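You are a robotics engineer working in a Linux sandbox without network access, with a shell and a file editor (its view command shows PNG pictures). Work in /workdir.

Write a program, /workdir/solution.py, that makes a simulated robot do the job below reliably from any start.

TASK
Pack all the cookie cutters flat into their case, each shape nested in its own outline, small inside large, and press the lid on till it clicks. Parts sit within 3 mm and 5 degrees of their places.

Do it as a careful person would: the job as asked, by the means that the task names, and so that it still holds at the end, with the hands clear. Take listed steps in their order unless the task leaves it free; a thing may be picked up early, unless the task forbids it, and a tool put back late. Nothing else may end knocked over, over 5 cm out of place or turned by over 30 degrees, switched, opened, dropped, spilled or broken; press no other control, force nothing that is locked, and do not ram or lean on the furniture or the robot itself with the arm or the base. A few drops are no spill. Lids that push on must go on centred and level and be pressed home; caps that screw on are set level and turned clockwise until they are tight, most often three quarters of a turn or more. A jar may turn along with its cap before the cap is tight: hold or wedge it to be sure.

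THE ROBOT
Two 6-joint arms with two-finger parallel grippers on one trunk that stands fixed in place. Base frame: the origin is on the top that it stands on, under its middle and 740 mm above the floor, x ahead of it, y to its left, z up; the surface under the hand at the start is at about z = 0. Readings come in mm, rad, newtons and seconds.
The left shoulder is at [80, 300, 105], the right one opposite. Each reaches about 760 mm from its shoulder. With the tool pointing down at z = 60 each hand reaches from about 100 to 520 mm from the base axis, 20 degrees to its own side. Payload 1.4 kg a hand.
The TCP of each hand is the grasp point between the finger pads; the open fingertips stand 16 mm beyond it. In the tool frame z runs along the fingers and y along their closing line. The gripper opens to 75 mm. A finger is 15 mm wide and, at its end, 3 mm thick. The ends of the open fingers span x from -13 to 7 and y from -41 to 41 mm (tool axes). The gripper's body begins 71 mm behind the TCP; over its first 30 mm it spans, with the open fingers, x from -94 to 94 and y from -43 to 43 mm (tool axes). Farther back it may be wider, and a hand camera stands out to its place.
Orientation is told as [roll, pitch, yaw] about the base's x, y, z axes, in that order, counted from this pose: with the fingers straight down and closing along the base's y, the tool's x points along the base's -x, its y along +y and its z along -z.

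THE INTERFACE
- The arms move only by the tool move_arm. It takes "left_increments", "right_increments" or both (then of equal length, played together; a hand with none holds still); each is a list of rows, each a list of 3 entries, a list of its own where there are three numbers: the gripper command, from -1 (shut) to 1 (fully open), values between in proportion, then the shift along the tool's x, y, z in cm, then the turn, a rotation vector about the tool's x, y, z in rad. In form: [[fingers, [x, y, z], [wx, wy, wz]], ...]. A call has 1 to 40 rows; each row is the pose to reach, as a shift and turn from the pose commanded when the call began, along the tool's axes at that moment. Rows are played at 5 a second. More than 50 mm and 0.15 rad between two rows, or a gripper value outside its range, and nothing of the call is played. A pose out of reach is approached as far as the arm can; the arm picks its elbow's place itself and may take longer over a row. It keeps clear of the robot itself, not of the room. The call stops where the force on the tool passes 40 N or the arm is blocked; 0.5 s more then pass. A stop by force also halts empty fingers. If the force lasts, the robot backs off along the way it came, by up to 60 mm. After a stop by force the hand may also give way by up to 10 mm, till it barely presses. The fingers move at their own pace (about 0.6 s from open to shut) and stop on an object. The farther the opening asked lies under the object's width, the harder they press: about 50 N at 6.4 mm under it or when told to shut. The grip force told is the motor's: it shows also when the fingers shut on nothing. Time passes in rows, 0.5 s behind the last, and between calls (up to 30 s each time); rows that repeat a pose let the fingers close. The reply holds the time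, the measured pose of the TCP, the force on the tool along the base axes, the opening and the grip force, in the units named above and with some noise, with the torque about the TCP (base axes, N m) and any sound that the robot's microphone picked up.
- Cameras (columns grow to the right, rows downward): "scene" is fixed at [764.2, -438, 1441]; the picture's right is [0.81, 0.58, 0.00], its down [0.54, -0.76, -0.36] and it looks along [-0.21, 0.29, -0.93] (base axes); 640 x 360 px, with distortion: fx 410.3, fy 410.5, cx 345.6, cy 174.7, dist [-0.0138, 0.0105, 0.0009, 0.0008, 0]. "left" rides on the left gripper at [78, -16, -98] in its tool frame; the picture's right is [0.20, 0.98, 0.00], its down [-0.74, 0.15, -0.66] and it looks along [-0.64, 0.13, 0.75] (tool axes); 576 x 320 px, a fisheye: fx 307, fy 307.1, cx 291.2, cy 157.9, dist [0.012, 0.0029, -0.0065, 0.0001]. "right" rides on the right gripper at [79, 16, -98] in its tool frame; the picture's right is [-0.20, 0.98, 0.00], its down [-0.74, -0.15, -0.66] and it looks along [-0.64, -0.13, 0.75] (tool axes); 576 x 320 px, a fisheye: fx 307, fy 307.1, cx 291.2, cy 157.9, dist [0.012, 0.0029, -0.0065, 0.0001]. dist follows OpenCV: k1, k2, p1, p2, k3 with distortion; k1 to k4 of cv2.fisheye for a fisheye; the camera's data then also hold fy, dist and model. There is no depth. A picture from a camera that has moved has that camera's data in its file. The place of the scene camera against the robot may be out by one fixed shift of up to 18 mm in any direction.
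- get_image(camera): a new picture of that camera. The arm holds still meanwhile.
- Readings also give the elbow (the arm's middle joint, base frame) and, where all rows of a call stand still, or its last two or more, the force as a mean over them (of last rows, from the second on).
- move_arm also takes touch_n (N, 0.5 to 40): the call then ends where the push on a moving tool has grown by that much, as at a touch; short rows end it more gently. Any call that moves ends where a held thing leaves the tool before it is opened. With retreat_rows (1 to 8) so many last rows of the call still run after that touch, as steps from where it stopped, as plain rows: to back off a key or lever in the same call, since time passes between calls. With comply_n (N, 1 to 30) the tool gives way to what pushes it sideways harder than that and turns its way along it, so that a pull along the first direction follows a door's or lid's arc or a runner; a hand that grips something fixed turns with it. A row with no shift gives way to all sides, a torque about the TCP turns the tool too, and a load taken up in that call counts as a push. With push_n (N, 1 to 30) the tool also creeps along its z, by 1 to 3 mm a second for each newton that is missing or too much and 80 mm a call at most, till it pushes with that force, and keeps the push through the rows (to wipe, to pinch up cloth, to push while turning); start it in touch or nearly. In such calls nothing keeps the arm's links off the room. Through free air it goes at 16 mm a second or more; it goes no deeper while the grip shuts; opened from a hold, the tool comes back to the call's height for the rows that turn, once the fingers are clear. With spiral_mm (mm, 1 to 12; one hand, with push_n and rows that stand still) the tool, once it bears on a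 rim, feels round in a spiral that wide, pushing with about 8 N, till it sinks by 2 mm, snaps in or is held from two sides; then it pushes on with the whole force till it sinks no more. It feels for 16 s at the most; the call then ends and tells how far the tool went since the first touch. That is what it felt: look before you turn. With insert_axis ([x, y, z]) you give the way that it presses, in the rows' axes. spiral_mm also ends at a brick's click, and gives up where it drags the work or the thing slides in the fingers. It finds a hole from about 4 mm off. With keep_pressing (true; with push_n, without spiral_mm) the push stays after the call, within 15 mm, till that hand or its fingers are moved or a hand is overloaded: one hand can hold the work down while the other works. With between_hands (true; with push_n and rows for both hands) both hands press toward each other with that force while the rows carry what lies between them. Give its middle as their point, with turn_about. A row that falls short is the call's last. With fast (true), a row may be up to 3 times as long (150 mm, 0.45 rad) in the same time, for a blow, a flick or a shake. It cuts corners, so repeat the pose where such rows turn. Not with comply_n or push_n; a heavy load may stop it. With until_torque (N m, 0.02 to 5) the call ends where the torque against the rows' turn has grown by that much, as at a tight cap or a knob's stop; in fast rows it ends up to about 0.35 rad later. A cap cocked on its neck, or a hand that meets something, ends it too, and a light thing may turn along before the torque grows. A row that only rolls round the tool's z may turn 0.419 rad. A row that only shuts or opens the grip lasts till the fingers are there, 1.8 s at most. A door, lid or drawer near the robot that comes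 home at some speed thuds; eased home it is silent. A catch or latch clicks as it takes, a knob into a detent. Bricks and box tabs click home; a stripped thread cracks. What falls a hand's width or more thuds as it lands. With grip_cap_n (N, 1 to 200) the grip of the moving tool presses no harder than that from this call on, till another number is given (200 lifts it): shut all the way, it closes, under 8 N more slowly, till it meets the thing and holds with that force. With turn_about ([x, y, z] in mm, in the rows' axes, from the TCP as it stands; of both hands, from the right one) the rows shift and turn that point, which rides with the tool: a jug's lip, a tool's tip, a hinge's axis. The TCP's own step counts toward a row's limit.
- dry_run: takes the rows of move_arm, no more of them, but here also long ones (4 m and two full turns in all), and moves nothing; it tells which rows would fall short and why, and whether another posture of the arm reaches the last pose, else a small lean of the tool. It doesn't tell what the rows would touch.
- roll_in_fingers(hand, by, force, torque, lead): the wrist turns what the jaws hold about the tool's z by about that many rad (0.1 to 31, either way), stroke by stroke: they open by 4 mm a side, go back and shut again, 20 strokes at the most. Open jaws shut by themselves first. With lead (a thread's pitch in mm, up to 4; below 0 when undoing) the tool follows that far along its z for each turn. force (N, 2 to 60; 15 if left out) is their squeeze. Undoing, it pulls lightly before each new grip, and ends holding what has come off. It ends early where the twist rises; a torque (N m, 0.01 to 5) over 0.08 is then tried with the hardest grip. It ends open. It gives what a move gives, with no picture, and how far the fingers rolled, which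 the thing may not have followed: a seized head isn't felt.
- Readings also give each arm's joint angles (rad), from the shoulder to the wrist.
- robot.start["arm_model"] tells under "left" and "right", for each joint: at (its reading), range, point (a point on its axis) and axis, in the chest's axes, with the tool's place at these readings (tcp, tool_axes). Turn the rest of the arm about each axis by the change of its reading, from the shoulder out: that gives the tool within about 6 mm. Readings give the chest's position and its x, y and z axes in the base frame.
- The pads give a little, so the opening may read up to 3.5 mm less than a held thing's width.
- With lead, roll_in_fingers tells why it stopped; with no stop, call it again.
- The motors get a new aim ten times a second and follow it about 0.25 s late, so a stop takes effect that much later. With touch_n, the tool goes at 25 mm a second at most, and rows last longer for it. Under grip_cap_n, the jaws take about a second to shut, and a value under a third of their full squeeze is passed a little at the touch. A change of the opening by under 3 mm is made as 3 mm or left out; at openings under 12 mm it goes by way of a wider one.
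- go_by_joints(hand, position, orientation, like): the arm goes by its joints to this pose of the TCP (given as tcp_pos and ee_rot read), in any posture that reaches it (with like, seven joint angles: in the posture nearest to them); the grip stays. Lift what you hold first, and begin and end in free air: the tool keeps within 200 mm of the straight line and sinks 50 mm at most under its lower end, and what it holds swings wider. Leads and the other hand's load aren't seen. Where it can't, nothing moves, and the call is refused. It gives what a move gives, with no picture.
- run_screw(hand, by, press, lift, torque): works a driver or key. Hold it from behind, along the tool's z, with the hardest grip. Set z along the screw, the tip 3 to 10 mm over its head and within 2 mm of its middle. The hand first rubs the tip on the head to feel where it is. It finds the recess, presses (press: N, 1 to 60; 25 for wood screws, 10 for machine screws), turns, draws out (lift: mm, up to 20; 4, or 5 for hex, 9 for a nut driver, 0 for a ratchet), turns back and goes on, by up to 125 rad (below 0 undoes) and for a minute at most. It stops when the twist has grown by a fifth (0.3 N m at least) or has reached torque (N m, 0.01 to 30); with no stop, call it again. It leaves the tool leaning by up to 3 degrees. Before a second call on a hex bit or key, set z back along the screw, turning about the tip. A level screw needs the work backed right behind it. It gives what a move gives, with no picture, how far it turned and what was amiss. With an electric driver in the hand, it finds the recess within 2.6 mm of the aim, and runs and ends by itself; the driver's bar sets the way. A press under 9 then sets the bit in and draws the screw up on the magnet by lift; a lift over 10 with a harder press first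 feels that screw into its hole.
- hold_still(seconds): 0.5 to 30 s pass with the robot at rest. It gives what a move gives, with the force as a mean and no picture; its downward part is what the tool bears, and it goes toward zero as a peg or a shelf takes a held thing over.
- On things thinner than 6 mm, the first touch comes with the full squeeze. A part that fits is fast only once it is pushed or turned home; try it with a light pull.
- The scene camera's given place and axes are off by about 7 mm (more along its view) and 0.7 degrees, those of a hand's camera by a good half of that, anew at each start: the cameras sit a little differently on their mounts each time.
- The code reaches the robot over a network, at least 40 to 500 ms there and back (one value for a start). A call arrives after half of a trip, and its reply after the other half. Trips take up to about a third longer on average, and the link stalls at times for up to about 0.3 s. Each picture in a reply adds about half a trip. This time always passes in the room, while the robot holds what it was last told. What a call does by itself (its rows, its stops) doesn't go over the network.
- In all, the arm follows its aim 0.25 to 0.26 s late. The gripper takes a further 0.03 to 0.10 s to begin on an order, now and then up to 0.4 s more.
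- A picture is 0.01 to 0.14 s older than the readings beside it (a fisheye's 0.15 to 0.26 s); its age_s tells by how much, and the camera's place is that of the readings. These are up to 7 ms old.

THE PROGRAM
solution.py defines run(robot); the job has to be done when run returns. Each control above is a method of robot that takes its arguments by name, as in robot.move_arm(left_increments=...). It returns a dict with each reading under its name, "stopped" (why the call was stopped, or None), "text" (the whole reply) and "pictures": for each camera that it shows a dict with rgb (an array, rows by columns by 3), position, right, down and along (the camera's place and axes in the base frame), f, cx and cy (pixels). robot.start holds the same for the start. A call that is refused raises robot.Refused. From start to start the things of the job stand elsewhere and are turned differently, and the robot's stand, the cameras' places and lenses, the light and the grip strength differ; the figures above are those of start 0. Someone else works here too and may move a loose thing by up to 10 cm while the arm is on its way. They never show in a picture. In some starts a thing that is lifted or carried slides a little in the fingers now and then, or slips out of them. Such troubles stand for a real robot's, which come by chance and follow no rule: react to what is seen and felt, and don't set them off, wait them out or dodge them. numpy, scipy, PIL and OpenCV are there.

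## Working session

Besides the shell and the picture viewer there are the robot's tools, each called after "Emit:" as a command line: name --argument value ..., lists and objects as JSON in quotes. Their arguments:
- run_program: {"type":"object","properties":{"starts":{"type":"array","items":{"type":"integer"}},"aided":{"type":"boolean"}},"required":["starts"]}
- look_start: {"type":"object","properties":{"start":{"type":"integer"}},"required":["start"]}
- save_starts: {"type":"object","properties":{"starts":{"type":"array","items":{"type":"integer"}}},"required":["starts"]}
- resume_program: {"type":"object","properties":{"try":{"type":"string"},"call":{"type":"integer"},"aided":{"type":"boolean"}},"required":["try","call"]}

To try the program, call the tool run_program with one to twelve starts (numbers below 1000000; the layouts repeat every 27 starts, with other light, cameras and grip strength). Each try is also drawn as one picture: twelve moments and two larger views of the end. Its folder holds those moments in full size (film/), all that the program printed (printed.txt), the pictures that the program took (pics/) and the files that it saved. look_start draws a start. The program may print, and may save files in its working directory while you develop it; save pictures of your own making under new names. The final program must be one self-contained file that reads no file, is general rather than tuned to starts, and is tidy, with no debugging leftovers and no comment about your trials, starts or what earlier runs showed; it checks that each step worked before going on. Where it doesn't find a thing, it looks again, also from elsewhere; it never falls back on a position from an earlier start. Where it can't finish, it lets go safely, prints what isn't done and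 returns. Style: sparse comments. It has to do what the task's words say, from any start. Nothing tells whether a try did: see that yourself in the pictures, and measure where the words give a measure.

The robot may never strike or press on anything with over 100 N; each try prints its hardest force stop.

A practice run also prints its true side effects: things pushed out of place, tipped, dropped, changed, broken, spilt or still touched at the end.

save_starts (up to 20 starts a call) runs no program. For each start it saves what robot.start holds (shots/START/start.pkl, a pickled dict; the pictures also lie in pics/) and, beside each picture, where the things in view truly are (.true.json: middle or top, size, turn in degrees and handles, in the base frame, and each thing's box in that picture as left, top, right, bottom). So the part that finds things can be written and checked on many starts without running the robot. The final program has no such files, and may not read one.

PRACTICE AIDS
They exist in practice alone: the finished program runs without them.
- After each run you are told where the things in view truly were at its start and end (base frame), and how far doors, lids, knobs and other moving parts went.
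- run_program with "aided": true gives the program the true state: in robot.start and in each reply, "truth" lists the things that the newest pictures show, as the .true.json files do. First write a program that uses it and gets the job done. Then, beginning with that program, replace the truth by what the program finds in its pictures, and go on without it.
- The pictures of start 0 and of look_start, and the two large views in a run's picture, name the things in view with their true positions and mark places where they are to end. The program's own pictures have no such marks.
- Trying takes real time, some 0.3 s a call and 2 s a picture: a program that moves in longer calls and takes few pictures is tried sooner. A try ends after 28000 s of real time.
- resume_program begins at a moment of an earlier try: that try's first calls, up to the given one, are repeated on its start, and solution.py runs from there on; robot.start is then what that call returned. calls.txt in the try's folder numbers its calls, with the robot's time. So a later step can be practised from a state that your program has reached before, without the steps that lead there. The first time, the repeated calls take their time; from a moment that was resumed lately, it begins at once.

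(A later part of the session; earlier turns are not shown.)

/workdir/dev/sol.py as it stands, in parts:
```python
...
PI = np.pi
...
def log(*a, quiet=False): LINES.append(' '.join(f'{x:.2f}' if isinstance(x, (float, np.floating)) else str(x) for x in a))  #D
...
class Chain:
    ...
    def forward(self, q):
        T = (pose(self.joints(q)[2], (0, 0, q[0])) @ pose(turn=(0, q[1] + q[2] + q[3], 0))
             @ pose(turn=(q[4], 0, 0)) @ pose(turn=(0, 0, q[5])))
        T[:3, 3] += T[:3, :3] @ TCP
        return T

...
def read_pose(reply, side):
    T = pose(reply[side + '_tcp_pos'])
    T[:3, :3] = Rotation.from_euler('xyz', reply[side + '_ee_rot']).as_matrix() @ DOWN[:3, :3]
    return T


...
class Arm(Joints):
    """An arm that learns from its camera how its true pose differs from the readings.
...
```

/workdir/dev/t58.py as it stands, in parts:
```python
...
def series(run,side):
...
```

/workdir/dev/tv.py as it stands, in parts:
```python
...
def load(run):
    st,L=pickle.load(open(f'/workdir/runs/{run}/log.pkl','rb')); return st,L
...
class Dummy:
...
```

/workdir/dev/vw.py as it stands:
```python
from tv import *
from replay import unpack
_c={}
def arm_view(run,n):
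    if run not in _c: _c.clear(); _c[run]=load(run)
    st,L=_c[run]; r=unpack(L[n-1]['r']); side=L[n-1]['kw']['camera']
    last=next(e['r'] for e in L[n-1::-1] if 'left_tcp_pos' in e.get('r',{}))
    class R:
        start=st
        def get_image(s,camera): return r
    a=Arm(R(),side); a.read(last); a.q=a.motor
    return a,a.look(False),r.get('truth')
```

```bash
cd /workdir; cat src/75_pack.py src/80_lid.py src/90_run.py
```

```text
class Packer(Worker):
    """Packs the cutters from the smallest on, each larger one lowered over those in its pocket."""

    def __init__(self, robot):
        super().__init__(robot)
        self.redone = dict.fromkeys(POCKETS, 0)

    def fit_packed(self, view, case, cutter, spread, reaches=(6, 4, 3, 2, 2), shift=np.eye(4)):
        others = [(c.body, case @ c.place) for c in self.table.nests[cutter.shape] if c is not cutter]
        others += self.load_in_view() + [(case_body(), case)]
        return view.fit(cutter.body, case @ cutter.place @ shift, spread, reaches, others)

    def seek_packed(self, view, case, cutter):
        """Fits a cutter that lies flat in its pocket, but may have been pushed."""
        spread = (3, 3, .3, .008, .008, .08)
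        fit = self.fit_packed(view, case, cutter, spread)
        shifts = [flat(*xy) for xy in np.r_[circle(4, 6), circle(8, 10)]] + [flat(0, 0, .2), flat(0, 0, -.2)]
        if not fit.good(.72):
            fit = best_fit([fit] + [self.fit_packed(view, case, cutter, spread, shift=T) for T in shifts], 20)
        return fit

    def see_inner(self, view, case, cutter):
        """Measures a packed cutter that the held one partly hides, the more so the lower it is."""
        high = (inv(case) @ self.sight)[2, 3] > CASE_FLOOR + HEIGHT + 9
        fit = self.seek_packed(view, case, cutter) if high else self.fit_packed(view, case, cutter, (2, 2, .3, .008, .008, .05))
        steady = self.fit_packed(view, case, cutter, (.1, .1, .1, .002, .002, .002), (2, 2))
        log('  nest', cutter.level, high, fit.share, steady.share, fit.count, twist(inv(self.table.seat(cutter.shape)) @ inv(case) @ fit.place) * [1, 1, 1, 1e3, 1e3, 1e3], quiet=True)  #D
        if fit.good(min(max(steady.share + .17, .5), .75), 20):
            cutter.place = levelled(inv(case) @ fit.place, CASE_FLOOR)
        elif high and not steady.good(.3, 10):
            raise Trouble(f'the {cutter} does not show in its pocket')

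    def see_pocket(self, seat, over_nest):
        """Where the held cutter has to go: on its seat, or else round the one that stands there."""
        view, cutter, before = self.look(), self.held, self.table.case
        case = self.see_case(view)
        self.see_held(view, case)
        if case is None or gap(before, self.table.case)[0] > 20:
            raise Trouble('the case is not where it was')
        if over_nest:
            inner = self.table.nests[cutter.shape][-1]
            self.see_inner(view, case, inner)
            turn = wrap(yaw_of(inner.place) - yaw_of(seat), 2 * PI / SYMMETRY[cutter.shape])
            seat = flat(*inner.place[:2, 3], yaw_of(seat) + turn, CASE_FLOOR)
        goal = self.arm.camera() @ case @ seat
        if cutter.shape == 'round':
            goal = goal @ flat(0, 0, yaw_of(inv(goal) @ self.arm.tool() @ self.grasp))
        return goal

    def line_up(self, seat, over_nest, height):
        """Holds the cutter a little above a height, such that the shoulder alone lowers it onto its goal there."""
        arm, cutter = self.arm, self.held
        tolerance = np.array([.55, .55, 2.2, .035, .035, 1 if cutter.shape == 'round' else .022])
        threaded = bool(self.table.nests[cutter.shape]) and not over_nest
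        for attempt in range(9):
            goal = raised(self.see_pocket(seat, over_nest), height)
            rise = arm.miss(self.grasp, goal)[2]
            stop = arm.swung(goal, np.clip(rise, 4.5, 6))
            miss = arm.miss(self.grasp, stop)
            log('line up', height, rise, miss * [1, 1, 1, 1e3, 1e3, 1e3], norm(miss / tolerance))  #D
            if norm(miss / tolerance / [1, 1, 1.5, 2, 2, 1]) < 1.15 + .15 * attempt:
                return goal
            if self.plan.rate(goal @ inv(self.grasp), arm.width, [cutter.shape], 0) == np.inf:
                raise Trouble(f'the {cutter} sits too badly in the fingers')
            if rise < 2.5:
                arm.sink(self.grasp, stop)
            if attempt % 3 == 2:
                arm.anchor()
            if not threaded and (norm(miss[:2]) > 5 or miss[2] > 8 or norm(miss[3:]) > .08):
                self.move([arm.angles(raised(stop, 4) @ inv(self.grasp))], step=8)
            arm.trim(self.grasp, stop, tolerance, 4 + int(max(miss[2], 0) / 6))
        raise Trouble(f'the {cutter} could not be lined up')

    def pass_rim(self, seat, over_nest, rim):
        """Lowers the held cutter past a rim of that height."""
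        arm = self.arm
        for _ in range(3):
            goal = self.line_up(seat, over_nest, rim - 1)
            arm.sink(self.grasp, raised(goal, -min(3.5, rim - 1.5)))
            miss = arm.miss(self.grasp, self.see_pocket(seat, over_nest))
            log('passed', rim, miss * [1, 1, 1, 1e3, 1e3, 1e3])  #D
            if miss[2] + 20 * norm(miss[3:5]) < max(rim - .3, 4) and norm(miss[:2]) < 2.5:
                return
            arm.sink(self.grasp, raised(goal, 5))
            if over_nest:
                self.move([arm.angles(raised(goal, 25) @ inv(self.grasp))], step=8)
        raise Trouble(f'the {self.held} does not go in')

    def centre_nest(self, seat):
        """Steers the held cutter past its seat, so that its wall pushes a stray one inside it to the middle."""
        cutter = self.held
        inner = max(self.table.nests[cutter.shape], key=lambda c: norm((c.place - seat)[:2, 3]))
        off = (inner.place - seat)[:2, 3]
        if norm(off) > 1.7:
            play = (NEST_STEP - WALL) * (inner.level - cutter.level)
            log('SHEPHERD', str(inner), off)  #D
            self.line_up(flat(*-unit(off) * (play - .7)) @ seat, False, CASE_RIDGE - CASE_FLOOR + 1)
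            inner.place = flat(*-off + .7 * unit(off)) @ inner.place

    def insert(self):
        """Sets the held cutter into its pocket. False if this grip does not allow it."""
        arm, plan, table, cutter = self.arm, self.plan, self.table, self.held
        if arm is not self.main or not table.due(cutter) or tilt_of(self.grasp @ DOWN) > .5 or arm.width < 15:
            return False
        seats = [table.seat(cutter.shape, k) for k in range(SYMMETRY[cutter.shape])]
        costs = [plan.rate_fine(table.case @ seat @ inv(self.grasp), arm.width + 14, [cutter.shape]) for seat in seats]
        for seat in (seats[k] for k in np.argsort(costs)[:8] if costs[k] < np.inf):
            goal = arm.angles(table.case @ seat @ inv(self.grasp))
            path = self.way_to(plan.lifted(goal, HEIGHT + 15), [goal])
            if path:
                break
            plan.shunned.append(self.goal)
        else:
            return False
        self.travel(path)
        if table.nests[cutter.shape]:
            self.pass_rim(seat, True, HEIGHT)
            self.centre_nest(seat)
        try:
            self.pass_rim(seat, False, CASE_RIDGE - CASE_FLOOR if cutter.level == 0 else 2.5)
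        except Trouble:
            miss = arm.miss(self.grasp, table.case @ seat)
            log('LOW trouble', miss)  #D
            if arm.width < self.held_width - 12 or norm(miss[:2]) > 3 or miss[2] > 12:
                raise
        cutter.place = levelled(inv(table.case) @ arm.tool() @ self.grasp, CASE_FLOOR)
        table.nests[cutter.shape].append(cutter)
        self.let_go()
        self.check_nest(cutter.shape, at_hand=True)
        return True

    def off_seat(self, cutter):
        """A packed cutter's distance from its seat in mm, and its turn or lean in degrees."""
        off = inv(self.table.seat(cutter.shape)) @ cutter.place
        turn = wrap(yaw_of(off), 2 * PI / SYMMETRY[cutter.shape]) * (cutter.shape != 'round')
        return norm(off[:3, 3]), np.degrees(max(abs(turn), tilt_of(off), abs(off[2, 3]) / 30))

    def measure_nest(self, view, case, nest):
        """How far each cutter of a nest is off its seat; nan for those that do not show."""
        outer, off = nest[-1], np.full((len(nest), 2), np.nan)
        lying, free = self.seek_packed(view, case, outer), self.fit_packed(view, case, outer, (4, 4, 4, .1, .1, .1))
        log('CHECK', str(outer), lying.share, free.share, twist(inv(case @ self.table.seat(outer.shape)) @ lying.place)[:2], twist(inv(case @ self.table.seat(outer.shape)) @ free.place)[:5] * [1, 1, 1, 1e3, 1e3])  #D
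        if lying.good(max(.62, free.share - .12)):
            outer.place = levelled(inv(case) @ lying.place, CASE_FLOOR)
            off[-1] = self.off_seat(outer)
        elif free.good(.75):
            outer.place = inv(case) @ free.place
            off[-1] = self.off_seat(outer)
        for k, cutter in reversed(list(enumerate(nest[:-1]))):
            fit = self.fit_packed(view, case, cutter, (1.5, 1.5, .3, .008, .008, .03), (4, 3, 2, 2))
            if fit.good(.6, 20):
                cutter.place = levelled(inv(case) @ fit.place, CASE_FLOOR)
                off[k] = self.off_seat(cutter)
        log('  inner', off.ravel())  #D
        return off

    def check_nest(self, shape, at_hand=False):
        """Looks at a nest, from more sides if in doubt, and marks a cutter that has to be set in anew."""
        table, nest, sights = self.table, self.table.nests[shape], []
        limit = np.minimum(np.array([2.3, 3.8]) * (1 + .1 * self.redone[shape]), (2.9, 4.8))
        if nest[-1].level > 0:  # the next larger cutter will centre this nest
            limit[0] = 4.5
        for attempt in range(-at_hand, 4):
            target = apply(table.case @ table.seat(shape), HEIGHT * UP)
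            view = self.go_and_look(target, attempt) if attempt >= 0 else self.look()
            case = self.see_case(view)
            if case is None:
                self.find_case()
                continue
            off = self.measure_nest(view, case, nest)
            if np.isfinite(off[-1]).all():
                sights.append(off)
                bad = np.ma.median(np.ma.masked_invalid(sights), axis=0).filled(0) > limit
                if not bad.any():
                    return
                if len(sights) == 3:
                    break
        self.redone[shape] += 1
        if not sights:
            cutter = table.unpack(shape)
            trouble, cutter.shape = Trouble(f'the {cutter} does not show in its pocket'), None
            raise trouble
        nest[np.argmax(bad[:, 1]) if bad[:, 1].any() else -1].faulty = True
        raise Trouble(f'the {nest[np.argmax(bad.any(1))]} is not on its seat')

    def find_cutter(self, spot):
        """Looks for the cutter that the table has at a spot. None if there is none."""
        near = spot.place[:2, 3]
        for attempt in range(3):
            view = self.go_and_look(np.r_[near, HEIGHT / 2], attempt)
            cutter = self.spot_cutter(view, spot.level, near, 40 + 40 * attempt)
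            if cutter:
                return cutter
        log('PHANTOM', str(spot), near)  #D
        self.table.remove(spot)
        self.table.empty_spots.append(spot)
        self.survey()
        return None

    def search(self, level):
        """Looks all over the table for a cutter, first where the scene picture does not show it bare."""
        table = self.table
        unknown = cv2.blur(np.float32(table.top.top & ~table.top.bare), (61, 61))
        targets = [xy for xy in GRID[::58, ::58].reshape(-1, 2)
                   if table.top.overhang[cell(xy)] < 30 and self.plan.polar(xy)[1] < 780]
        for xy in [table.case[:2, 3]] + sorted(targets, key=lambda xy: -unknown[cell(xy)]):
            view = self.go_and_look(np.r_[xy, HEIGHT / 2], len(self.plan.shunned), heights=(150, 200))
            self.spot_cutter(view, level, xy, 130)
            self.survey()
            spots = [c for c in table.loose if c.level == level]
            if spots:
                return spots
        table.empty_spots.clear()
        raise Trouble(f'a {SIZES[level]} cutter was not found')

    def take(self, spot):
        cutter, plan = spot if spot.shape else self.find_cutter(spot), self.plan
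        return cutter is not None and (self.pick(cutter, lambda: plan.picks(cutter, cutter.place), self.see_again)
                                       or self.pick(cutter, lambda: plan.pinches(cutter), self.see_again))

    def fetch(self, spot):
        """Takes a cutter or one that is in its way, with the other arm if need be."""
        cutter = spot if spot.shape else self.find_cutter(spot)
        if cutter is None or self.take(cutter):
            return
        near = [c for c in self.table.loose
                if c is not cutter and gap(c.place, cutter.place)[0] < c.radius + cutter.radius + 25]
        if any(self.take(other) for other in sorted(near, key=lambda c: c.level) if other in self.table.loose):
            return
        if self.nearer_to_idle(cutter):
            self.change_arms()
            if self.take(cutter):
                return
        trouble, cutter.shape = Trouble(f'there is no clear way to the {cutter}'), None
        raise trouble

    def next_cutter(self):
        """The cutter to take next: one that lies amiss in the case, else one of the smallest. None if all are in."""
        table = self.table
        strays = [c for c in table.loose if table.covers(c.place[:2, 3]) and table.missing(c.level)]
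        if strays:
            return max(strays, key=lambda c: c.place[2, 3])
        for shape, nest in table.nests.items():
            if any(cutter.faulty for cutter in nest):
                return table.unpack(shape)
        for level in (3, 2, 1, 0):
            if table.missing(level):
                spots = [c for c in table.loose if c.level == level] or self.search(level)
                return min(spots, key=lambda c: abs(self.plan.polar(c.place[:2, 3])[1] - 330) - 1000 * bool(c.shape))
        return None

    def stow(self):
        """Packs the held cutter, or else stands it aside for a better grip."""
        cutter, plan = self.held, self.plan
        self.attempts += 1
        if self.attempts > 1:
            self.find_case()
        if self.attempts > 2 or not self.insert():
            self.set_aside(lambda place: any(grip.cost < 50 for grip in plan.picks(cutter, place)))
            if self.attempts > 1 and self.table.nests[cutter.shape]:
                self.check_nest(cutter.shape)
        self.survey()

    def pack_next(self):
        """Packs one more cutter. True once all are in and have been looked over."""
        if self.held is None:
            if self.arm is not self.main:
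                self.change_arms()
            cutter = self.next_cutter()
            if cutter is None:
                for shape in POCKETS:
                    self.check_nest(shape)
                return True
            self.fetch(cutter)
        if self.held is not None:
            self.stow()
        return False

    def pack(self):
        if not any(self.persist(self.pack_next, 10) for _ in range(60)):
            raise Trouble('the cutters did not all go in')


class Closer(Packer):
    """Fetches the lid and presses it on."""

    def __init__(self, robot):
        super().__init__(robot)
        self.clicked = False

    def see_lid(self, lid, view=None, wide=False):
        view, back = view or self.look(), inv(self.arm.camera())
        start, others = back @ lid.place, [(case_body(), back @ self.table.case)] if lid.place[2, 3] < 8 else []
        fit = view.fit(lid.body, start, (15, 15, 4, .03, .03, .1), ROUGH, others)
        for height, lean in ((0, .08), (17, .2), (CASE_RIM, .2)):
            if fit.good(.7, 50) and not (wide and height == 0):
                break
            starts = [view.slide(lid.body, back @ levelled(lid.place, height) @ flat(0, 0, turn), 60)
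                      for turn in np.arange(-5, 6) * .14]
            fit = max([view.fit(lid.body, T, (25, 25, 15, lean, lean, .1), ROUGH, others * (height == 0)) for T in starts] + [fit],
                      key=lambda f: f.count)
        log('lid', fit.share, fit.count, twist(inv(start) @ fit.place) * [1, 1, 1, 1e3, 1e3, 1e3])  #D
        if not fit.good(.55, 50):
            self.table.trust['lid'] = .35
            raise Trouble('the lid is not where it was')
        place = self.arm.camera() @ fit.place
        if tilt_of(place) < .08 and (place[2, 3] < 10 or gap(place, self.table.case)[0] > 200):
            self.arm.learn('thing', fit, wide)
            place = self.arm.camera() @ fit.place
            place = levelled(place, np.clip(place[2, 3], -3, 3))
        self.table.add(lid, place)

    def find_lid(self):
        table = self.table
        for attempt in range(4):
            if table.lid is not None:
                lid = Lid(table.lid)
                try:
                    self.see_lid(lid, self.go_and_look(apply(lid.place, LID_TOP * UP), attempt, heights=(110, 150, 200)), True)
                    return lid
                except Trouble as trouble:
                    print(f'Looking again: {trouble}.')
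            self.stand_back(attempt)
        raise Trouble('the lid was not found')

    def draw_in(self, lid):
        """Pinches the rim of a far lid's knob and slides the lid nearer. False if this arm cannot."""
        arm, plan, home = self.arm, self.plan, self.main.chain.base[:2]
        grip = self.reach(lid, lambda: (g for g in plan.knob_pinches(lid.place)[:8] if plan.lane(lid.place, g, home)),
                          self.see_lid)
        if grip is None:
            return False
        lane = plan.lane(lid.place, grip, home)
        if lane:
            self.shut(lid, grip, 12.)
            arm.follow([arm.angles(T) for T in lane], step=16, free=False)
            self.table.lid = levelled(arm.tool() @ grip.shut)
            log('dragged', self.table.lid[:2, 3], arm.width, arm.tool()[2, 3] - lane[-1][2, 3])  #D
        self.back_off(grip)
        self.climb()
        return True

    def fetch_lid(self):
        """Ends with the lid held by an upright hand."""
        for _ in range(8):
            if self.held is not None:
                if self.attempts < 3 and tilt_of(self.grasp @ DOWN) < .36:
                    return
                self.set_aside(lambda place: any(tilt_of(g.open @ DOWN) < .2 for g in self.plan.knob_grips(place)[:1]))
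            if self.arm is not self.main:
                self.change_arms()
            lid = self.find_lid()
            if self.pick(lid, lambda: self.plan.knob_grips(lid.place), self.see_lid) or self.draw_in(lid):
                continue
            if self.nearer_to_idle(lid):
                self.change_arms()
                lid = self.find_lid()
                if self.draw_in(lid):
                    continue
            raise Trouble('the lid is out of reach')
        raise Trouble('the lid could not be brought near')

    def sight_case(self, seat):
        """The held lid hides the case, so this looks at it from either side."""
        arm, plan = self.arm, self.plan
        arm.loosen()
        over, seen = raised(seat, 16) @ inv(self.grasp), 0
        for side in (1, -1):
            shifts = [np.r_[distance * unit_at(side * angle), 0] for distance in (190, 160, 220) for angle in (1.4, 1.1, 1.7, .7)]
            poses = [pose(levelled(over @ DOWN)[:3, :3] @ (shift * [-1, 1, 1])) @ over for shift in shifts]
            if self.go_to_first([T for T in poses if plan.rate(T, arm.width) < 4]):
                view = self.look()
                self.see_held(view)
                seen += self.see_case(view, wide=True) is not None
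        if not seen:
            raise Trouble('the case is not where it was')

    def seat_lid(self, corner):
        """Hooks a lowered corner of the lid over the case, draws it against the walls and levels the lid."""
        arm, plan, table = self.arm, self.plan, self.table
        turns = [flat(0, 0, k * PI / 2, CASE_RIM) for k in range(4)]
        turn = min(turns, key=lambda T: plan.rate(table.case @ T @ inv(self.grasp), arm.width))
        self.sight_case(table.case @ turn)
        seat, way = table.case @ turn, np.r_[unit_at(PI / 4 + corner * PI / 2), 0]

        def lid_at(out, height, lean):
            return seat @ pose(out * way + height * UP, lean * np.cross(UP, way))

        if not self.go_to_first([lid_at(9, 20, .06) @ inv(self.grasp)]):
            raise Trouble('there is no clear way to the case')
        self.see_held(self.look())
        self.move([arm.angles(lid_at(9, 6, .06) @ inv(self.grasp))], step=8)
        tolerance = np.array([1.2, 1.2, 1, .012, .012, .006])
        for goal in (lid_at(9, 1.5, .06), lid_at(2, 1.5, .06)):
            arm.trim(self.grasp, goal, tolerance)
            log('seat', arm.miss(self.grasp, goal) * [1, 1, 1, 1e3, 1e3, 1e3])  #D
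        for goal in (lid_at(-4, 1, .06), lid_at(-4, -3, .03), lid_at(-2, -8, 0)):
            self.move([arm.angles(goal @ inv(self.grasp))], step=4, free=False)
            log('seat', arm.miss(self.grasp, seat) * [1, 1, 1, 1e3, 1e3, 1e3])  #D
        return seat

    def press_lid(self, seat):
        """Settles the lid with a wiggle, then presses harder and harder till it clicks."""
        arm = self.arm

        def press(q, force, step):
            order = arm.pressed(q, force)
            arm.play(arm.spaced([arm.aim, order], step, False) + [order])
            log('press', force, arm.miss(self.grasp, seat) * [1, 1, 1, 1e3, 1e3, 1e3], arm.reply[arm.side + '_force'], arm.heard)  #D
            self.clicked = 'snap' in arm.heard or 'click' in arm.heard

        arm.heard, rest = '', arm.angles(raised(seat, -8) @ inv(self.grasp))
        for turn in (0, .03, -.03, 0):
            press(rest + [0, 0, 0, 0, 0, turn], 5, 6)
        seated, rest = arm.miss(self.grasp, seat)[2] < -6.5, arm.q
        for force in (14, 20, 26, 32, 38, 46, 56):
            if seated and not self.clicked and arm.width > 20:
                press(rest, force, 9)
        arm.play(arm.spaced([arm.aim, arm.q], 14, False))
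        if not self.clicked:
            raise Trouble('the lid did not click' if seated else 'the lid did not settle on the case')

    def close(self):
        if not self.clicked:
            self.fetch_lid()
            self.attempts += 1
            self.press_lid(self.seat_lid(len(self.plan.shunned)))
        if self.held is not None:
            self.let_go(50)
        self.climb()
        lid = Lid(raised(self.table.case, CASE_RIM - 11))
        self.see_lid(lid, self.go_and_look(apply(lid.place, LID_TOP * UP), len(self.plan.shunned), heights=(150, 200)))
        log('END', twist(inv(self.table.case) @ lid.place))  #D
        if gap(lid.place, self.table.case)[0] > 45 or tilt_of(lid.place) > .06:
            raise Trouble('the lid does not lie level on the case')


def run(robot):
    job = Closer(robot)
    try:
        job.persist(job.prepare, 3)
        job.pack()
        job.persist(job.close, 12)
        print('The cutters are packed and the lid has clicked shut.')
    except Trouble as trouble:
        job.let_go_safely()
        left = [f'{SIZES[level]} {shape}' for level in range(4) for shape in job.table.missing(level)]
        print(f'Not done, as {trouble}. Not packed: {", ".join(left) or "none"}.',
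              'The lid has clicked.' if job.clicked else 'The lid is not on.')
```

```bash
cd /workdir; cat dev/lg.sh; cat dev/m3.py; cat dev/harness.py; cat dev/t58.py; grep -n -B14 -A3 "STOP" runs/028_start49/log.txt | cut -c1-260 | head -90
```

```text
#!/bin/bash
for r in "$@"; do echo == $r; grep -v '^nudge\|^follow\|^#\|^case\|^held\|^steady\|^again\|^survey\|^at grasp\|^tips\|^  nest\|^line up\|^passed\|^spot\|^  inner' /workdir/runs/$r/log.txt | sed 's/  */ /g; s/^STOP.*stops so far/STOP/' | cut -c1-${W:-150}; done
LIMIT=330
def dev_main(robot):
    P=Closer(robot); P.prepare(); print('calls',len(LOG))
    def far():
        return [c for c in P.table.loose if P.plan.polar(c.place[:2,3])[1]>675 and not P.nearer_to_idle(c) and not getattr(c,'done',0)]
    def step():
        if P.held is None:
            if not far(): return True
            P.fetch(max(far(),key=lambda c:P.plan.polar(c.place[:2,3])[1]))
        if P.held is not None:
            c=P.held; print('got',c,P.arm.width); P.set_aside(lambda place:True); c.done=1; P.survey()
    for k in range(5):
        if P.persist(step,4): break

import pickle, time, traceback
LOG=[]; LIMIT=900
class Spy:
    def __init__(s,robot): s.r=robot; s.start=robot.start; s.Refused=robot.Refused
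    def __getattr__(s,name):
        def f(**kw):
            t=time.time()
            if len(LOG)>LIMIT: raise RuntimeError('call limit')
            try: r=getattr(s.r,name)(**kw)
            except s.Refused as e: LOG.append(dict(call=name,kw=kw,refused=str(e))); raise
            k=dict(r)
            if 'pictures' in k: k['pictures']={c:dict(p,rgb=cv2.imencode('.png',np.asarray(p['rgb']))[1]) for c,p in k['pictures'].items()}
            LOG.append(dict(call=name,kw=kw,r=k,dt=time.time()-t))
            if name=='get_image': log('#%d'%len(LOG),kw['camera'])
            return r
        return f
real_run=run
def run(robot):
    t=time.time()
    try: dev_main(Spy(robot))
    except Exception: log(traceback.format_exc()); print(traceback.format_exc()[-200:])
    finally:
        print('calls',len(LOG),'real',round(time.time()-t))
        if True:
            pickle.dump((robot.start,LOG),open('log.pkl','wb')); open('log.txt','w').write('\n'.join(LINES))
"""commanded (integrated from rows, own IK) vs read joints"""
from vw import *
import sys
def series(run,side):
    st,L=load(run); a=Arm(Dummy(st),side); C=None
    for n,e in enumerate(L,1):
        r=e.get('r',{}); kw=e['kw']
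        if e['call']=='go_by_joints' and kw['hand']==side and r:
            C=pose(kw['position']); C[:3,:3]=Rotation.from_euler('xyz',kw['orientation']).as_matrix()@DOWN[:3,:3]; P=[C]
        elif e['call']=='move_arm' and side+'_increments' in kw and C is not None:
            P=[C@pose(np.array(x[1])*10,x[2]) for x in kw[side+'_increments']]; C=P[-1]
        else: continue
        a.read(r); yield n,e['call'],[a.chain.inverse(p) for p in P],a.motor.copy(),r
if __name__=='__main__':
  run=sys.argv[1]; side='left' if run[-2:] in('49','76') else 'right'; last=np.zeros(6)
  for n,c,Q,m,r in series(run,side):
    if int(sys.argv[2])<=n<=int(sys.argv[3]): print(n,c[:4],len(Q),(m*1000).round()[1:4],'moved',((m-last)*1000).round()[1:4],'cmd-read',((Q[-1]-m)*1000).round()[1:4],'first-last',((Q[0]-last)*1000).round()[1:4],r[side+'_force'])
    last=m
97-again 0.96 77 [-0.6  0.6 -1.2  1.5 -0.2  7.8]
98-follow [  1.9  12.5   2.2 -11.3   2.3  -1.9] [ 0 -1  0  1  1 -1]
99-TROUBLE the fingers did not get down beside the medium star cutter
100-follow [ 0.  16.3 -4.8 -3.2 -1.1  0. ] [ 0 -1  0  1  0  0]
101-#62 scene
102-survey 0 0 0 0 0 1 1 1 2 2 2 3 0 2 1st [-20.  -10.8]
103-pick medium star cutter [794.  429.   -0.2] cost 18.66 q [ 242.6 1290.2  558.2  294.2  572.  1997.7] tilt 1.06 24.11
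104-follow [ -2.3  -4.9  31.8 -13.3  -3.2   0.7] [ 1  1 -1 -1  1  1]
105-#67 left
106-tip 0.84 [ 0.9 -4.4] False [ 9.6 -1.2 -5. ]
107-tip 1.10 [-0.6 -0.2] True [ 9.6 -0.9 -5.1]
108-again 0.35 36 [   2.6   -7.9   -1.8   13.3   72.8 -130.5]
109-again 0.98 105 [11.7 -2.2  0.1  9.1 -6.  -2.3]
110-pick medium star cutter [805.1 432.3  -0. ] cost 24.06 q [    7.4  1329.9   546.4   179.9  -693.7 -1985.6] tilt 1.14 24.52
111:STOP : [22.0, -300.1, 363.0] left joints allow a turn about the tool's z of: [2.094, -1.92] chest position: [-0.0, 0.0, 105.0] chest axes: [[1.0, 0.0, 0.0], [0.0, 1.0, 0.0], [0.0, 0.0, 1.0]] stops so far: 1, the hardest at 40 N stopped in row 24 (left hand
112-follow [ 117.9 -113.8   50.7  107.9  593.1 1851.6] [-1  1 -1 -1 -1 -1]
113-TROUBLE the arm was stopped
114-follow [ -0.2 -33.1  27.6 -30.4   1.9  15.5] [ 0 -1  0  1  0  0]
115-#72 scene
116-survey 0 0 0 0 0 1 1 1 2 2 2 3 0 2 1st [-20.  -10.8]
117-pick medium star cutter [805.1 432.3  -0. ] cost 24.14 q [ 252.3 1332.7  540.4  184.2  613.3 1956.7] tilt 1.14 24.52
118-follow [ -0.5   0.3  40.5 -12.7  -2.3  -8.8] [ 1  1 -1 -1  1  1]
119-#76 left
120-tip 0.74 [ 0.4 -1.2] False [ 9.6 -0.9 -5.1]
121-tip 1.05 [-0.2 -0.2] True [ 9.6 -0.9 -5.1]
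122-again 0.99 104 [  2.6  -0.9   3.6   2.  -12.9  -4.1]
123-pick medium star cutter [807.3 432.3   1.2] cost 25.08 q [ 252.7 1364.9  463.   227.7  616.4 1962.4] tilt 1.14 24.52
124:STOP : [22.0, -300.1, 363.0] left joints allow a turn about the tool's z of: [0.0, -0.349] chest position: [-0.0, 0.0, 105.0] chest axes: [[1.0, 0.0, 0.0001], [0.0, 1.0, 0.0001], [-0.0001, -0.0001, 1.0]] stops so far: 2, the hardest at 47 N stopped in row 
125-follow [  2.5 -52.1 145.6 -44.8  29.5  11.7] [ 0  1 -1 -1  1  1]
126-TROUBLE the arm was stopped
127-follow [  0.   23.4 -18.8  21.3 -24.5  -9.2] [ 0 -1  0  1  0  0]
128-#81 scene
129-survey 0 0 0 0 0 1 1 1 2 2 2 3 0 2 1st [-20.  -10.8]
130-pick medium star cutter [807.3 432.3   1.2] cost 26.42 q [    8.7  1344.6   505.9   198.4  -689.9 -1979.3] tilt 1.14 24.52
131-follow [  7.9 -77.3 186.9 -62.2  22.8  20.7] [-1  1 -1 -1 -1 -1]
132-#86 left
133-tip 0.90 [ 0.6 -0.3] False [ 9.7 -0.9 -5.3]
134-tip 0.98 [0.1 0.3] True [ 9.8 -1.  -5.2]
135-again 0.38 41 [ -2.3   4.9  -7.7 -10.   71.1  61.6]
136-again 0.92 94 [-8.3 -1.  -3.7 -1.8  4.3  6.7]
137-pick medium star cutter [804.6 428.5   0.3] cost 23.76 q [    3.4  1343.8   481.7   278.2  -686.3 -2005.5] tilt 1.10 24.33
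138:STOP : [22.0, -300.1, 363.0] left joints allow a turn about the tool's z of: [0.524, 0.0] chest position: [-0.0, 0.0, 105.0] chest axes: [[1.0, 0.0, 0.0], [0.0, 1.0, 0.0], [0.0, 0.0, 1.0]] stops so far: 3, the hardest at 47 N stopped in row 12 (left hand):
139-follow [ -4.6  -6.9 124.7 -29.9 -37.8 -20.9] [-1  1 -1 -1 -1 -1]
140-TROUBLE the arm was stopped
141-Traceback (most recent call last):
```

```bash
cd /workdir; sed -n 55,100p runs/028_start49/log.txt | cut -c1-200; cd dev; python3 - <<'E'
from t58 import *
st,L=load('028_start49')
for n,e in enumerate(L,1):
    r=e.get('r',{})
    if r.get('stopped'): print(n,e['call'],r['stopped'], r['left_force'], r['text'][-330:])
for n,c,Q,m,r in series('028_start49','left'):
    if n in (69,70,78,79,83,84,88,89): 
        print(n,c,(m*1000).round(), r['left_force'])
        print((np.array(Q)*1000).round().astype(int))
E
```

```text
again 0.92 82 [ 2.9 -0.3  0.8 -6.2 -0.9 69.7]
creep [-1.6 -1.5 12.6] 7.93 1.02 [794.3 389.9  -0.6] 0.00
nudge [  4.6   0.    0.  -25.    0.    0. ] [  1.8   4.9   0.6 -20.5  -0.2   0.3] [ 5.  0.  0. 11.  0.  0.]
nudge [0.  5.7 0.  0.  0.  0. ] [-1.3 -4.2  8.1 -3.  -0.2 -0.3] [ 0.  28.1  0.   0.   0.   0. ]
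#43 left
tip 0.84 [-0.4  0.1] False [ 9.6 -1.2 -5. ]
tip 0.49 [ 3.9 13.2] False [ 9.6 -1.2 -5. ]
again 0.97 89 [ 1.7  0.8  0.   1.2 -1.  50.2]
creep [-1.7 -1.1 13.1] 8.33 1.03 [795.5 392.1  -0.4] 0.00
nudge [  0.    0.    0.  -28.3   0.    0. ] [  0.7   6.6  -5.2 -19.8   0.    0.7] [ 0.  0.  0. 11.  0.  0.]
nudge [0.  5.7 0.  0.  0.  0. ] [ 0.4 -6.1  6.7 -3.6  0.4  0. ] [ 0.  33.1  0.   0.   0.   0. ]
#46 left
tip 0.90 [ 1.4 -5.4] False [ 9.6 -1.2 -5.1]
tip 0.57 [-4.6 -5.7] False [ 9.6 -1.2 -5.1]
again 0.96 100 [ 1.3 -0.   0.  -0.4 -4.5 19.3]
creep [-0.6 -2.2 16.9] 9.42 1.05 [795.1 403.7  -0.4] 0.00
nudge [4. 0. 0. 0. 0. 0.] [ 2.1  6.8 -6.4  9.6  1.3 -0.1] [5. 0. 0. 0. 0. 0.]
nudge [0.  5.7 0.  0.  0.  0. ] [-0.2 -3.9 10.  -7.  -1.3 -0.5] [ 0.  38.1  0.   0.   0.   0. ]
#49 left
tip 0.83 [-0.4 -0.3] False [ 9.6 -1.2 -5.1]
tip 0.46 [10.6 25.2] False [ 9.6 -1.2 -5.1]
again 0.92 88 [  0.5   0.8  -0.6   4.1  -5.2 -15.4]
creep [-1.6 -1.3 13.3] 8.39 1.04 [791.6 426.4  -0.7] 0.00
nudge [  0.    0.    0.  -27.7   0.    0. ] [ -0.1   5.8  -8.2 -28.4   1.    0.4] [ 0.  0.  0. 11.  0.  0.]
nudge [0.  5.7 0.  0.  0.  0. ] [ 0.2 -0.3  6.8 -4.   0.2 -0.1] [ 0.  43.1  0.   0.   0.   0. ]
#52 left
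tip 0.90 [ 1.4 -5.4] False [ 9.6 -1.2 -5. ]
tip 0.53 [  5.2 -10.8] False [ 9.6 -1.2 -5. ]
again 0.92 98 [ 2.8 -0.2  0.4  2.3 -4.2 33.8]
creep [-1.  -2.4 16.7] 9.61 1.06 [794.1 427.5  -0.3] 0.00
nudge [  4.4   0.    0.  -20.6   0.    0. ] [  1.5  -1.5   1.9 -12.2   0.3  -0.2] [ 5.  0.  0. 11.  0.  0.]
nudge [0.  5.6 0.  0.  0.  0. ] [-3.8 12.3  3.4  7.4 -2.1 -1.3] [ 0.  47.5  0.   0.   0.   0. ]
#55 left
tip 0.74 [-0.4 -0.6] False [ 9.6 -1.2 -5. ]
tip 0.57 [  8.6 -10.8] False [ 9.6 -1.2 -5. ]
again 0.96 80 [ 1.3  0.7  1.5 -0.4 -3.   5.1]
creep [-2.7 -0.6  6.2] 5.56 1.05 [794.8 428.8   0.9] 0.00
nudge [  0.    0.    0.  -31.6   0.    0. ] [ -1.1   2.2   8.2 -38.5   0.5   1.6] [ 0.  0.  0. 11.  0.  0.]
nudge [0.  5.6 0.  0.  0.  0. ] [ 0.7 -0.8 14.6 -3.8 -0.1  0.2] [ 0.  42.5  0.   0.   0.   0. ]
#58 left
tip 0.75 [ 0.2 -1.7] False [ 9.6 -1.2 -5. ]
tip 0.58 [  7.6 -25.2] False [ 9.6 -1.2 -5. ]
again 0.96 77 [-0.6  0.6 -1.2  1.5 -0.2  7.8]
follow [  1.9  12.5   2.2 -11.3   2.3  -1.9] [ 0 -1  0  1  1 -1]
TROUBLE the fingers did not get down beside the medium star cutter
follow [ 0.  16.3 -4.8 -3.2 -1.1  0. ] [ 0 -1  0  1  0  0]
69 move_arm stopped in row 24 (left hand): the force on the tool passed its limit at 40 N (the readings are from after the stop); the commanded pose is now the measured one [4.8, 0.2, -1.2] t the tool's z of: [2.094, -1.92]
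chest position: [-0.0, 0.0, 105.0]
chest axes: [[1.0, 0.0, 0.0], [0.0, 1.0, 0.0], [0.0, 0.0, 1.0]]
stops so far: 1, the hardest at 40 N
stopped in row 24 (left hand): the force on the tool passed its limit at 40 N (the readings are from after the stop); the commanded pose is now the measured one
78 move_arm stopped in row 8 (left hand): the force on the tool passed its limit at 47 N (the readings are from after the stop); the commanded pose is now the measured one [-5.5, 0.7, 2.0]  z of: [0.0, -0.349]
chest position: [-0.0, 0.0, 105.0]
chest axes: [[1.0, 0.0, 0.0001], [0.0, 1.0, 0.0001], [-0.0001, -0.0001, 1.0]]
stops so far: 2, the hardest at 47 N
stopped in row 8 (left hand): the force on the tool passed its limit at 47 N (the readings are from after the stop); the commanded pose is now the measured one
88 move_arm stopped in row 12 (left hand): the force on the tool passed its limit at 40 N (the readings are from after the stop); the commanded pose is now the measured one [-4.0, 1.0, -3.8] out the tool's z of: [0.524, 0.0]
chest position: [-0.0, 0.0, 105.0]
chest axes: [[1.0, 0.0, 0.0], [0.0, 1.0, 0.0], [0.0, 0.0, 1.0]]
stops so far: 3, the hardest at 47 N
stopped in row 12 (left hand): the force on the tool passed its limit at 40 N (the readings are from after the stop); the commanded pose is now the measured one
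69 move_arm [ 123. 1161.  597.  311. -101. -134.] [4.8, 0.2, -1.2]
[[ 240 1196  579  344  567 1997]
 [ 233 1174  578  348  543 1929]
 [ 224 1167  577  331  503 1807]
 [ 217 1159  560  325  464 1685]
 [ 210 1153  559  324  427 1570]
 [ 203 1147  558  322  391 1456]
 [ 196 1142  557  321  355 1342]
 [ 190 1137  556  319  319 1228]
 [ 183 1133  555  317  283 1115]
 [ 177 1129  555  316  247 1002]
 [ 170 1126  554  314  212  889]
 [ 163 1123  553  312  176  777]
 [ 157 1118  552  310  141  664]
 [ 150 1114  551  308  105  552]
 [ 144 1110  550  306   70  440]
 [ 137 1108  549  304   34  329]
 [ 131 1107  548  301   -1  217]
 [ 124 1107  547  298  -36  106]
 [ 118 1109  546  294  -71   -5]
 [ 118 1109  546  294  -71   -5]
 [ 118 1109  546  294  -71   -5]
 [ 113 1146  546  291  -98  -91]
 [ 106 1155  545  287 -132 -196]
 [ 100 1160  544  283 -166 -305]]
70 move_arm [ 123. 1072.  625.  294.  -99. -119.] [4.2, 0.4, 0.8]
[[ 103 1130  567  278 -167 -304]
 [ 106 1101  589  274 -167 -302]
 [ 107 1073  607  269 -168 -301]
 [ 109 1046  625  263 -169 -299]
 [ 109 1046  625  263 -169 -299]
 [ 109 1046  625  263 -169 -299]]
78 move_arm [ 258. 1258.  609.  207.  646. 1974.] [-5.5, 0.7, 2.0]
[[ 252 1249  564  233  611 1947]
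 [ 252 1218  564  243  611 1947]
 [ 252 1218  564  243  611 1947]
 [ 252 1218  564  243  611 1947]
 [ 252 1250  532  248  616 1955]
 [ 252 1280  503  253  621 1961]
 [ 252 1297  476  258  623 1965]
 [ 253 1311  453  263  624 1969]
 [ 253 1331  447  242  624 1970]
 [ 253 1331  447  242  624 1970]
 [ 253 1331  447  242  624 1970]]
79 move_arm [ 256. 1236.  590.  244.  621. 1965.] [-2.7, 0.7, -1.6]
[[ 251 1302  463  243  624 1970]
 [ 250 1274  479  243  624 1970]
 [ 250 1246  494  241  624 1971]
 [ 250 1246  494  241  624 1971]
 [ 250 1246  494  241  624 1971]]
83 move_arm [ 114. 1148.  618.  265. -127. -304.] [-34.1, -3.9, -6.8]
[[ 255 1194  585  278  622 1965]
 [ 243 1186  583  279  580 1854]
 [ 235 1178  565  280  541 1735]
 [ 228 1171  562  281  503 1622]
 [ 221 1165  560  282  466 1510]
 [ 214 1159  558  283  429 1399]
 [ 207 1154  556  284  392 1288]
 [ 200 1149  553  285  355 1177]
 [ 194 1145  551  286  318 1067]
 [ 187 1139  549  287  282  956]
 [ 180 1132  547  289  245  845]
 [ 173 1126  545  290  208  735]
 [ 166 1122  542  290  172  626]
 [ 159 1118  540  291  135  516]
 [ 152 1116  538  291   99  407]
 [ 146 1115  536  291   63  298]
 [ 139 1115  534  290   27  189]
 [ 132 1117  531  289   -9   81]
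 [ 132 1117  531  289   -9   81]
 [ 132 1117  531  289   -9   81]
 [ 127 1153  530  272  -37   -4]
 [ 120 1163  528  268  -73 -112]
 [ 113 1168  525  266 -111 -225]
 [ 106 1174  523  263 -149 -338]]
84 move_arm [   14.  1213.   693.   159.  -667. -1959.] [1.4, 0.0, 2.9]
[[   99  1182   521   261  -186  -451]
 [   92  1191   518   257  -224  -565]
 [   85  1197   516   254  -262  -678]
 [   77  1202   514   252  -299  -791]
 [   70  1208   512   249  -337  -904]
 [   63  1214   509   245  -374 -1017]
 [   56  1221   507   242  -412 -1130]
 [   49  1229   505   238  -450 -1244]
 [   42  1238   503   234  -487 -1357]
 [   35  1247   500   230  -525 -1471]
 [   28  1257   498   226  -563 -1586]
 [   21  1267   496   223  -602 -1701]
 [   13  1278   493   219  -640 -1816]
 [    6  1289   491   215  -678 -1932]
 [    2  1311   490   211  -698 -1990]
 [    2  1311   490   211  -698 -1990]
 [    2  1311   490   211  -698 -1990]]
88 move_arm [   -4.  1282.   606.   271.  -724. -2026.] [-4.0, 1.0, -3.8]
[[   16  1182   694   168  -665 -1958]
 [   17  1150   695   177  -665 -1958]
 [   17  1150   695   177  -665 -1958]
 [   17  1150   695   177  -665 -1958]
 [   10  1199   640   206  -675 -1975]
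 [    5  1236   591   233  -682 -1989]
 [    2  1256   549   260  -686 -1998]
 [    0  1274   511   284  -690 -2006]
 [   -2  1290   478   305  -693 -2014]
 [   -3  1313   466   290  -694 -2016]
 [   -3  1313   466   290  -694 -2016]
 [   -3  1313   466   290  -694 -2016]]
```

```bash
cd /workdir/dev; cat > t61.py <<'E'
from t58 import *
import glob,os
R=[]
for d in sorted(glob.glob('../runs/028_*')+glob.glob('../runs/027_*')):
    run=os.path.basename(d)
    if not os.path.exists(d+'/log.pkl'): continue
    side='left' if run[-2:] in('49','76') else 'right'
    last=None
    for n,c,Q,m,r in series(run,side):
        if c=='move_arm' and len(Q)>=3 and not r['stopped'] and last is not None and Q[-1][2]<.75 and Q[-1][2]<last[2]-.03:
            R.append((side,run,n,len(Q),round(Q[-1][2]*1000),round(last[2]*1000),((Q[-1]-m)*1000).round().astype(int),round(Q[-1][4],2),round(Q[-1][5],2)))
        last=m
for r in sorted(R,key=lambda r:r[4])[:70]: print(*r)
E
python3 t61.py
```

```text
left 028_start49 84 17 490 618 [ -12   98 -203   52  -31  -32] -0.7 -1.99
left 028_start49 79 5 494 609 [ -6  10 -96  -2   2   6] 0.62 1.97
left 028_start49 83 24 523 585 [ -8  27 -95  -2 -21 -34] -0.15 -0.34
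left 028_start49 74 21 524 639 [  4  20 -57   2  10  16] 0.62 1.96
left 028_start76 65 7 526 621 [   2   53 -122   -1   12   12] 0.35 1.9
left 028_start76 36 7 529 641 [ -7  43 -89 -25   4   3] -0.46 -1.92
right 028_start30 53 12 538 1227 [ -6  25 -16  17 -15 -11] -0.03 0.03
left 028_start49 65 16 542 654 [  6  24 -48   3  11   7] 0.58 2.01
left 028_start76 32 8 562 632 [ -6  18 -32  16  -9   9] -0.47 -1.91
left 028_start49 28 11 586 853 [ -3  26 -37  18  -8  -8] -0.45 -1.94
left 028_start76 69 4 589 660 [  5   3   3 -20   9  -6] 0.36 1.86
right 028_start38 28 5 594 738 [  2  24 -17  14   0 -10] 0.12 0.87
left 028_start76 28 11 596 850 [ -2  26 -55  16 -11 -11] -0.45 -1.94
left 028_start76 40 8 603 638 [ -5  30 -22 -21 -10  15] -0.49 -1.89
right 028_start30 23 24 623 1403 [  0  28 -14 -23 -12 -12] -0.03 0.01
right 028_start33 64 12 647 700 [ -7  31 -16   5  -9 -14] -0.33 -1.77
left 028_start76 61 11 651 945 [ 3  7 21 -4  8  9] 0.34 1.89
left 028_start49 64 24 654 843 [ 3 12  0  7 10 33] 0.18 0.47
right 027_start84 42 9 662 736 [  4  31 -22  20   6   6] -0.23 -1.67
right 028_start57 47 10 665 1144 [  5  32 -24  26  12  14] 0.17 1.78
right 028_start33 32 8 671 705 [ -6  33 -30  -8 -10 -12] 0.08 1.68
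right 028_start33 63 24 671 747 [ -7  38 -29  27 -11 -24] -0.21 -0.72
right 027_start44 63 11 678 784 [  0  27 -10  15  -8   0] 0.13 1.58
right 027_start44 41 9 679 782 [ 0 23 -1 10  2  0] 0.11 1.58
right 028_start48 28 5 680 859 [  0  31 -31  23  -1 -10] 0.1 0.83
right 028_start33 29 11 681 773 [ -6  32 -26  -1   8  15] 0.14 1.73
left 027_start49 33 20 682 850 [  6 -33  -1  21  11  18] -0.01 0.03
right 028_start44 64 24 686 717 [  7  20   0   6  -9 -33] -0.01 -0.75
right 028_start44 32 7 690 721 [  6  22 -11 -15   9   9] 0.23 1.67
right 028_start44 29 11 708 771 [ -8  15  -8 -18  10   8] 0.2 1.65
right 028_start37 23 15 711 1756 [  0  22   7 -16   7 -10] 0.07 0.87
left 027_start76 37 8 715 775 [ -3  33 -27  21 -10 -10] -0.46 -1.92
right 027_start84 41 7 720 799 [  6  26 -16  16  -1  11] -0.24 -1.67
right 028_start38 23 19 733 1351 [  2  13  -4 -21   8 -13] 0.13 0.87
right 028_start84 29 16 738 793 [ -4  22 -13 -10  15  13] 0.16 1.73
right 027_start30 45 9 740 836 [  6  28 -24  22   9  12] -0.16 -1.62
right 028_start84 76 24 740 771 [  6  24 -16  19 -12 -35] -0.08 -0.61
right 027_start44 40 9 743 829 [  1  40 -39  23  12   1] 0.12 1.58
```

```bash
cd /workdir/dev; cat > t62.py <<'E'
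from t58 import *
for run,ns in (('028_start49',(27,28,29,30,63,64,65,66,73,74,75,82,83,84,85)),('028_start76',(31,32,33,35,36,37,64,65,66)),('028_start30',(52,53,54))):
  side='left' if run[-2:] in('49','76') else 'right'
  st,L=load(run); a=Arm(Dummy(st),side)
  for n,c,Q,m,r in series(run,side):
    if n in ns:
        q=np.array(r[side+'_joint angles'])[[0,1,3,4,5,6]]-[0,0,0,0,PI/2,0]
        if side=='left': q*=[-1,1,1,1,-1,-1]
        P=read_pose(r,side); C=a.chain.forward(Q[-1])
        print(run[-2:],n,c[:4],len(Q),(Q[-1]*1000).round(),((Q[-1]-m)*1000).round(),'fk',(a.chain.forward(q)-P)[:3,3],'cmd',(C-P)[:3,3], r['text'].split('\n')[-1][:60])
E
python3 t62.py; grep -h "^dry" ../runs/028_start49/log.txt ../runs/028_start76/log.txt | head
```

```text
49 28 move 11 [   57.  1187.   586.   376.  -455. -1940.] [ -3.  26. -37.  18.  -8.  -8.] fk [ 0.03  0.51 -0.36] cmd [ 1.87 -0.78 -4.64] chest axes: [[1.0, 0.0, 0.0], [0.0, 1.0, 0.0], [0.0, 0.0, 1.
49 29 go_b 1 [   60.  1161.   623.   358.  -447. -1932.] [ -1. -17.  10. -13.   0.  -1.] fk [-0.23 -0.16 -0.66] cmd [ 0.61 -0.58 10.09] chest axes: [[1.0, 0.0, 0.0], [0.0, 1.0, 0.0], [0.0, 0.0, 1.
49 64 move 24 [ 178. 1095.  654.  258.  176.  471.] [ 3. 12. -0.  7. 10. 33.] fk [ 0.02 -0.34 -0.28] cmd [-0.71  1.3  -8.8 ] chest axes: [[1.0, 0.0, 0.0], [0.0, 1.0, 0.0], [0.0, 0.0, 1.
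49 65 move 16 [ 249. 1254.  542.  307.  580. 2005.] [  6.  24. -48.   3.  11.   7.] fk [-0.07 -0.    0.31] cmd [3.29 3.57 5.03] chest axes: [[1.0, 0.0, 0.0], [0.0, 1.0, 0.0], [0.0, 0.0, 1.
49 66 go_b 1 [ 243. 1230.  590.  304.  569. 1998.] [  2. -33.  12. -14.   2.   1.] fk [-0.2  -0.04 -0.6 ] cmd [ 0.95  1.38 21.25] chest axes: [[1.0, 0.0, 0.0], [0.0, 1.0, 0.0], [0.0, 0.0, 1.
49 74 move 21 [ 259. 1298.  524.  199.  621. 1964.] [  4.  20. -57.   2.  10.  16.] fk [-0.08  0.5  -0.1 ] cmd [ 4.17  2.64 12.25] stops so far: 1, the hardest at 40 N
49 75 go_b 1 [ 254. 1278.  581.  197.  611. 1948.] [  1. -19.  17. -14.   0.   0.] fk [ 0.01 -0.2  -0.54] cmd [0.   0.83 8.3 ] stops so far: 1, the hardest at 40 N
49 83 move 24 [ 106. 1174.  523.  263. -149. -338.] [ -8.  27. -95.  -2. -21. -34.] fk [ 0.21 -0.84  0.63] cmd [11.75 -2.63 25.41] stops so far: 2, the hardest at 47 N
49 84 move 17 [    2.  1311.   490.   211.  -698. -1990.] [ -12.   98. -203.   52.  -31.  -32.] fk [-0.01  0.02 -0.31] cmd [12.79 -3.15 15.49] stops so far: 2, the hardest at 47 N
49 85 go_b 1 [   14.  1213.   693.   159.  -667. -1959.] [-2.  3. -2.  2. -2. -0.] fk [-0.22  0.26 -0.16] cmd [-0.14 -0.9  -1.38] stops so far: 2, the hardest at 47 N
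76 32 move 8 [   54.  1211.   562.   331.  -470. -1906.] [ -6.  18. -32.  16.  -9.   9.] fk [-0.07 -0.82 -0.57] cmd [ 1.38 -3.2  -0.97] chest axes: [[1.0, 0.0, 0.0], [0.0, 1.0, 0.0], [0.0, 0.0, 1.
76 33 go_b 1 [   60.  1194.   595.   316.  -461. -1915.] [ -1. -24.  19. -17.  -0.   1.] fk [-0.1   0.04 -0.42] cmd [ 0.21 -0.67 11.96] chest axes: [[1.0, 0.0, 0.0], [0.0, 1.0, 0.0], [0.0, 0.0, 1.
76 35 move 21 [   54.  1324.   443.   371.  -462. -1917.] [  -7.  109. -198.   45.    4.    4.] fk [-0.05 -0.01  0.13] cmd [14.59 -5.34  4.29] stopped in row 10 (left hand): the force on the tool passed 
76 36 move 7 [   56.  1184.   529.   365.  -462. -1917.] [ -7.  43. -89. -25.   4.   3.] fk [-0.04  0.11  0.78] cmd [12.23 -4.88 16.5 ] stops so far: 1, the hardest at 40 N
76 37 go_b 1 [   63.  1142.   618.   391.  -466. -1920.] [  0.   9. -20.  11.   0.  -0.] fk [-0.22  0.25 -0.89] cmd [0.76 0.2  0.16] stops so far: 1, the hardest at 40 N
76 64 move 24 [ 189. 1323.  407.  436.  348. 1898.] [   1.  112. -214.   46.   11.   11.] fk [-0.3  -0.28 -0.07] cmd [15.31  1.37  9.63] stopped in row 12 (left hand): the force on the tool passed 
76 65 move 7 [ 189. 1167.  526.  411.  349. 1897.] [   2.   53. -122.   -1.   12.   12.] fk [-0.07 -0.3  -0.4 ] cmd [12.67  1.67 19.88] stops so far: 2, the hardest at 40 N
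76 66 go_b 1 [ 187. 1114.  648.  412.  337. 1885.] [ -1.   4. -12.   7.   0.   0.] fk [ 0.12 -0.19  0.22] cmd [ 0.72 -0.56  1.84] stops so far: 2, the hardest at 40 N
30 53 move 12 [-717. 1140.  538.  534.  -34.   26.] [ -6.  25. -16.  17. -15. -11.] fk [-0.51  0.24 -0.17] cmd [ -2.53  -0.19 -12.21] chest axes: [[1.0, 0.0, 0.0], [0.0, 1.0, 0.0], [0.0, 0.0, 1.
30 54 go_b 1 [-712. 1115.  554.  517.  -19.   37.] [-1. -3. 11. -5. -1.  0.] fk [ 0.52  0.37 -0.25] cmd [-0.64 -0.05 -1.78] chest axes: [[1.0, 0.0, 0.0], [0.0, 1.0, 0.0], [0.0, 0.0, 1.
```

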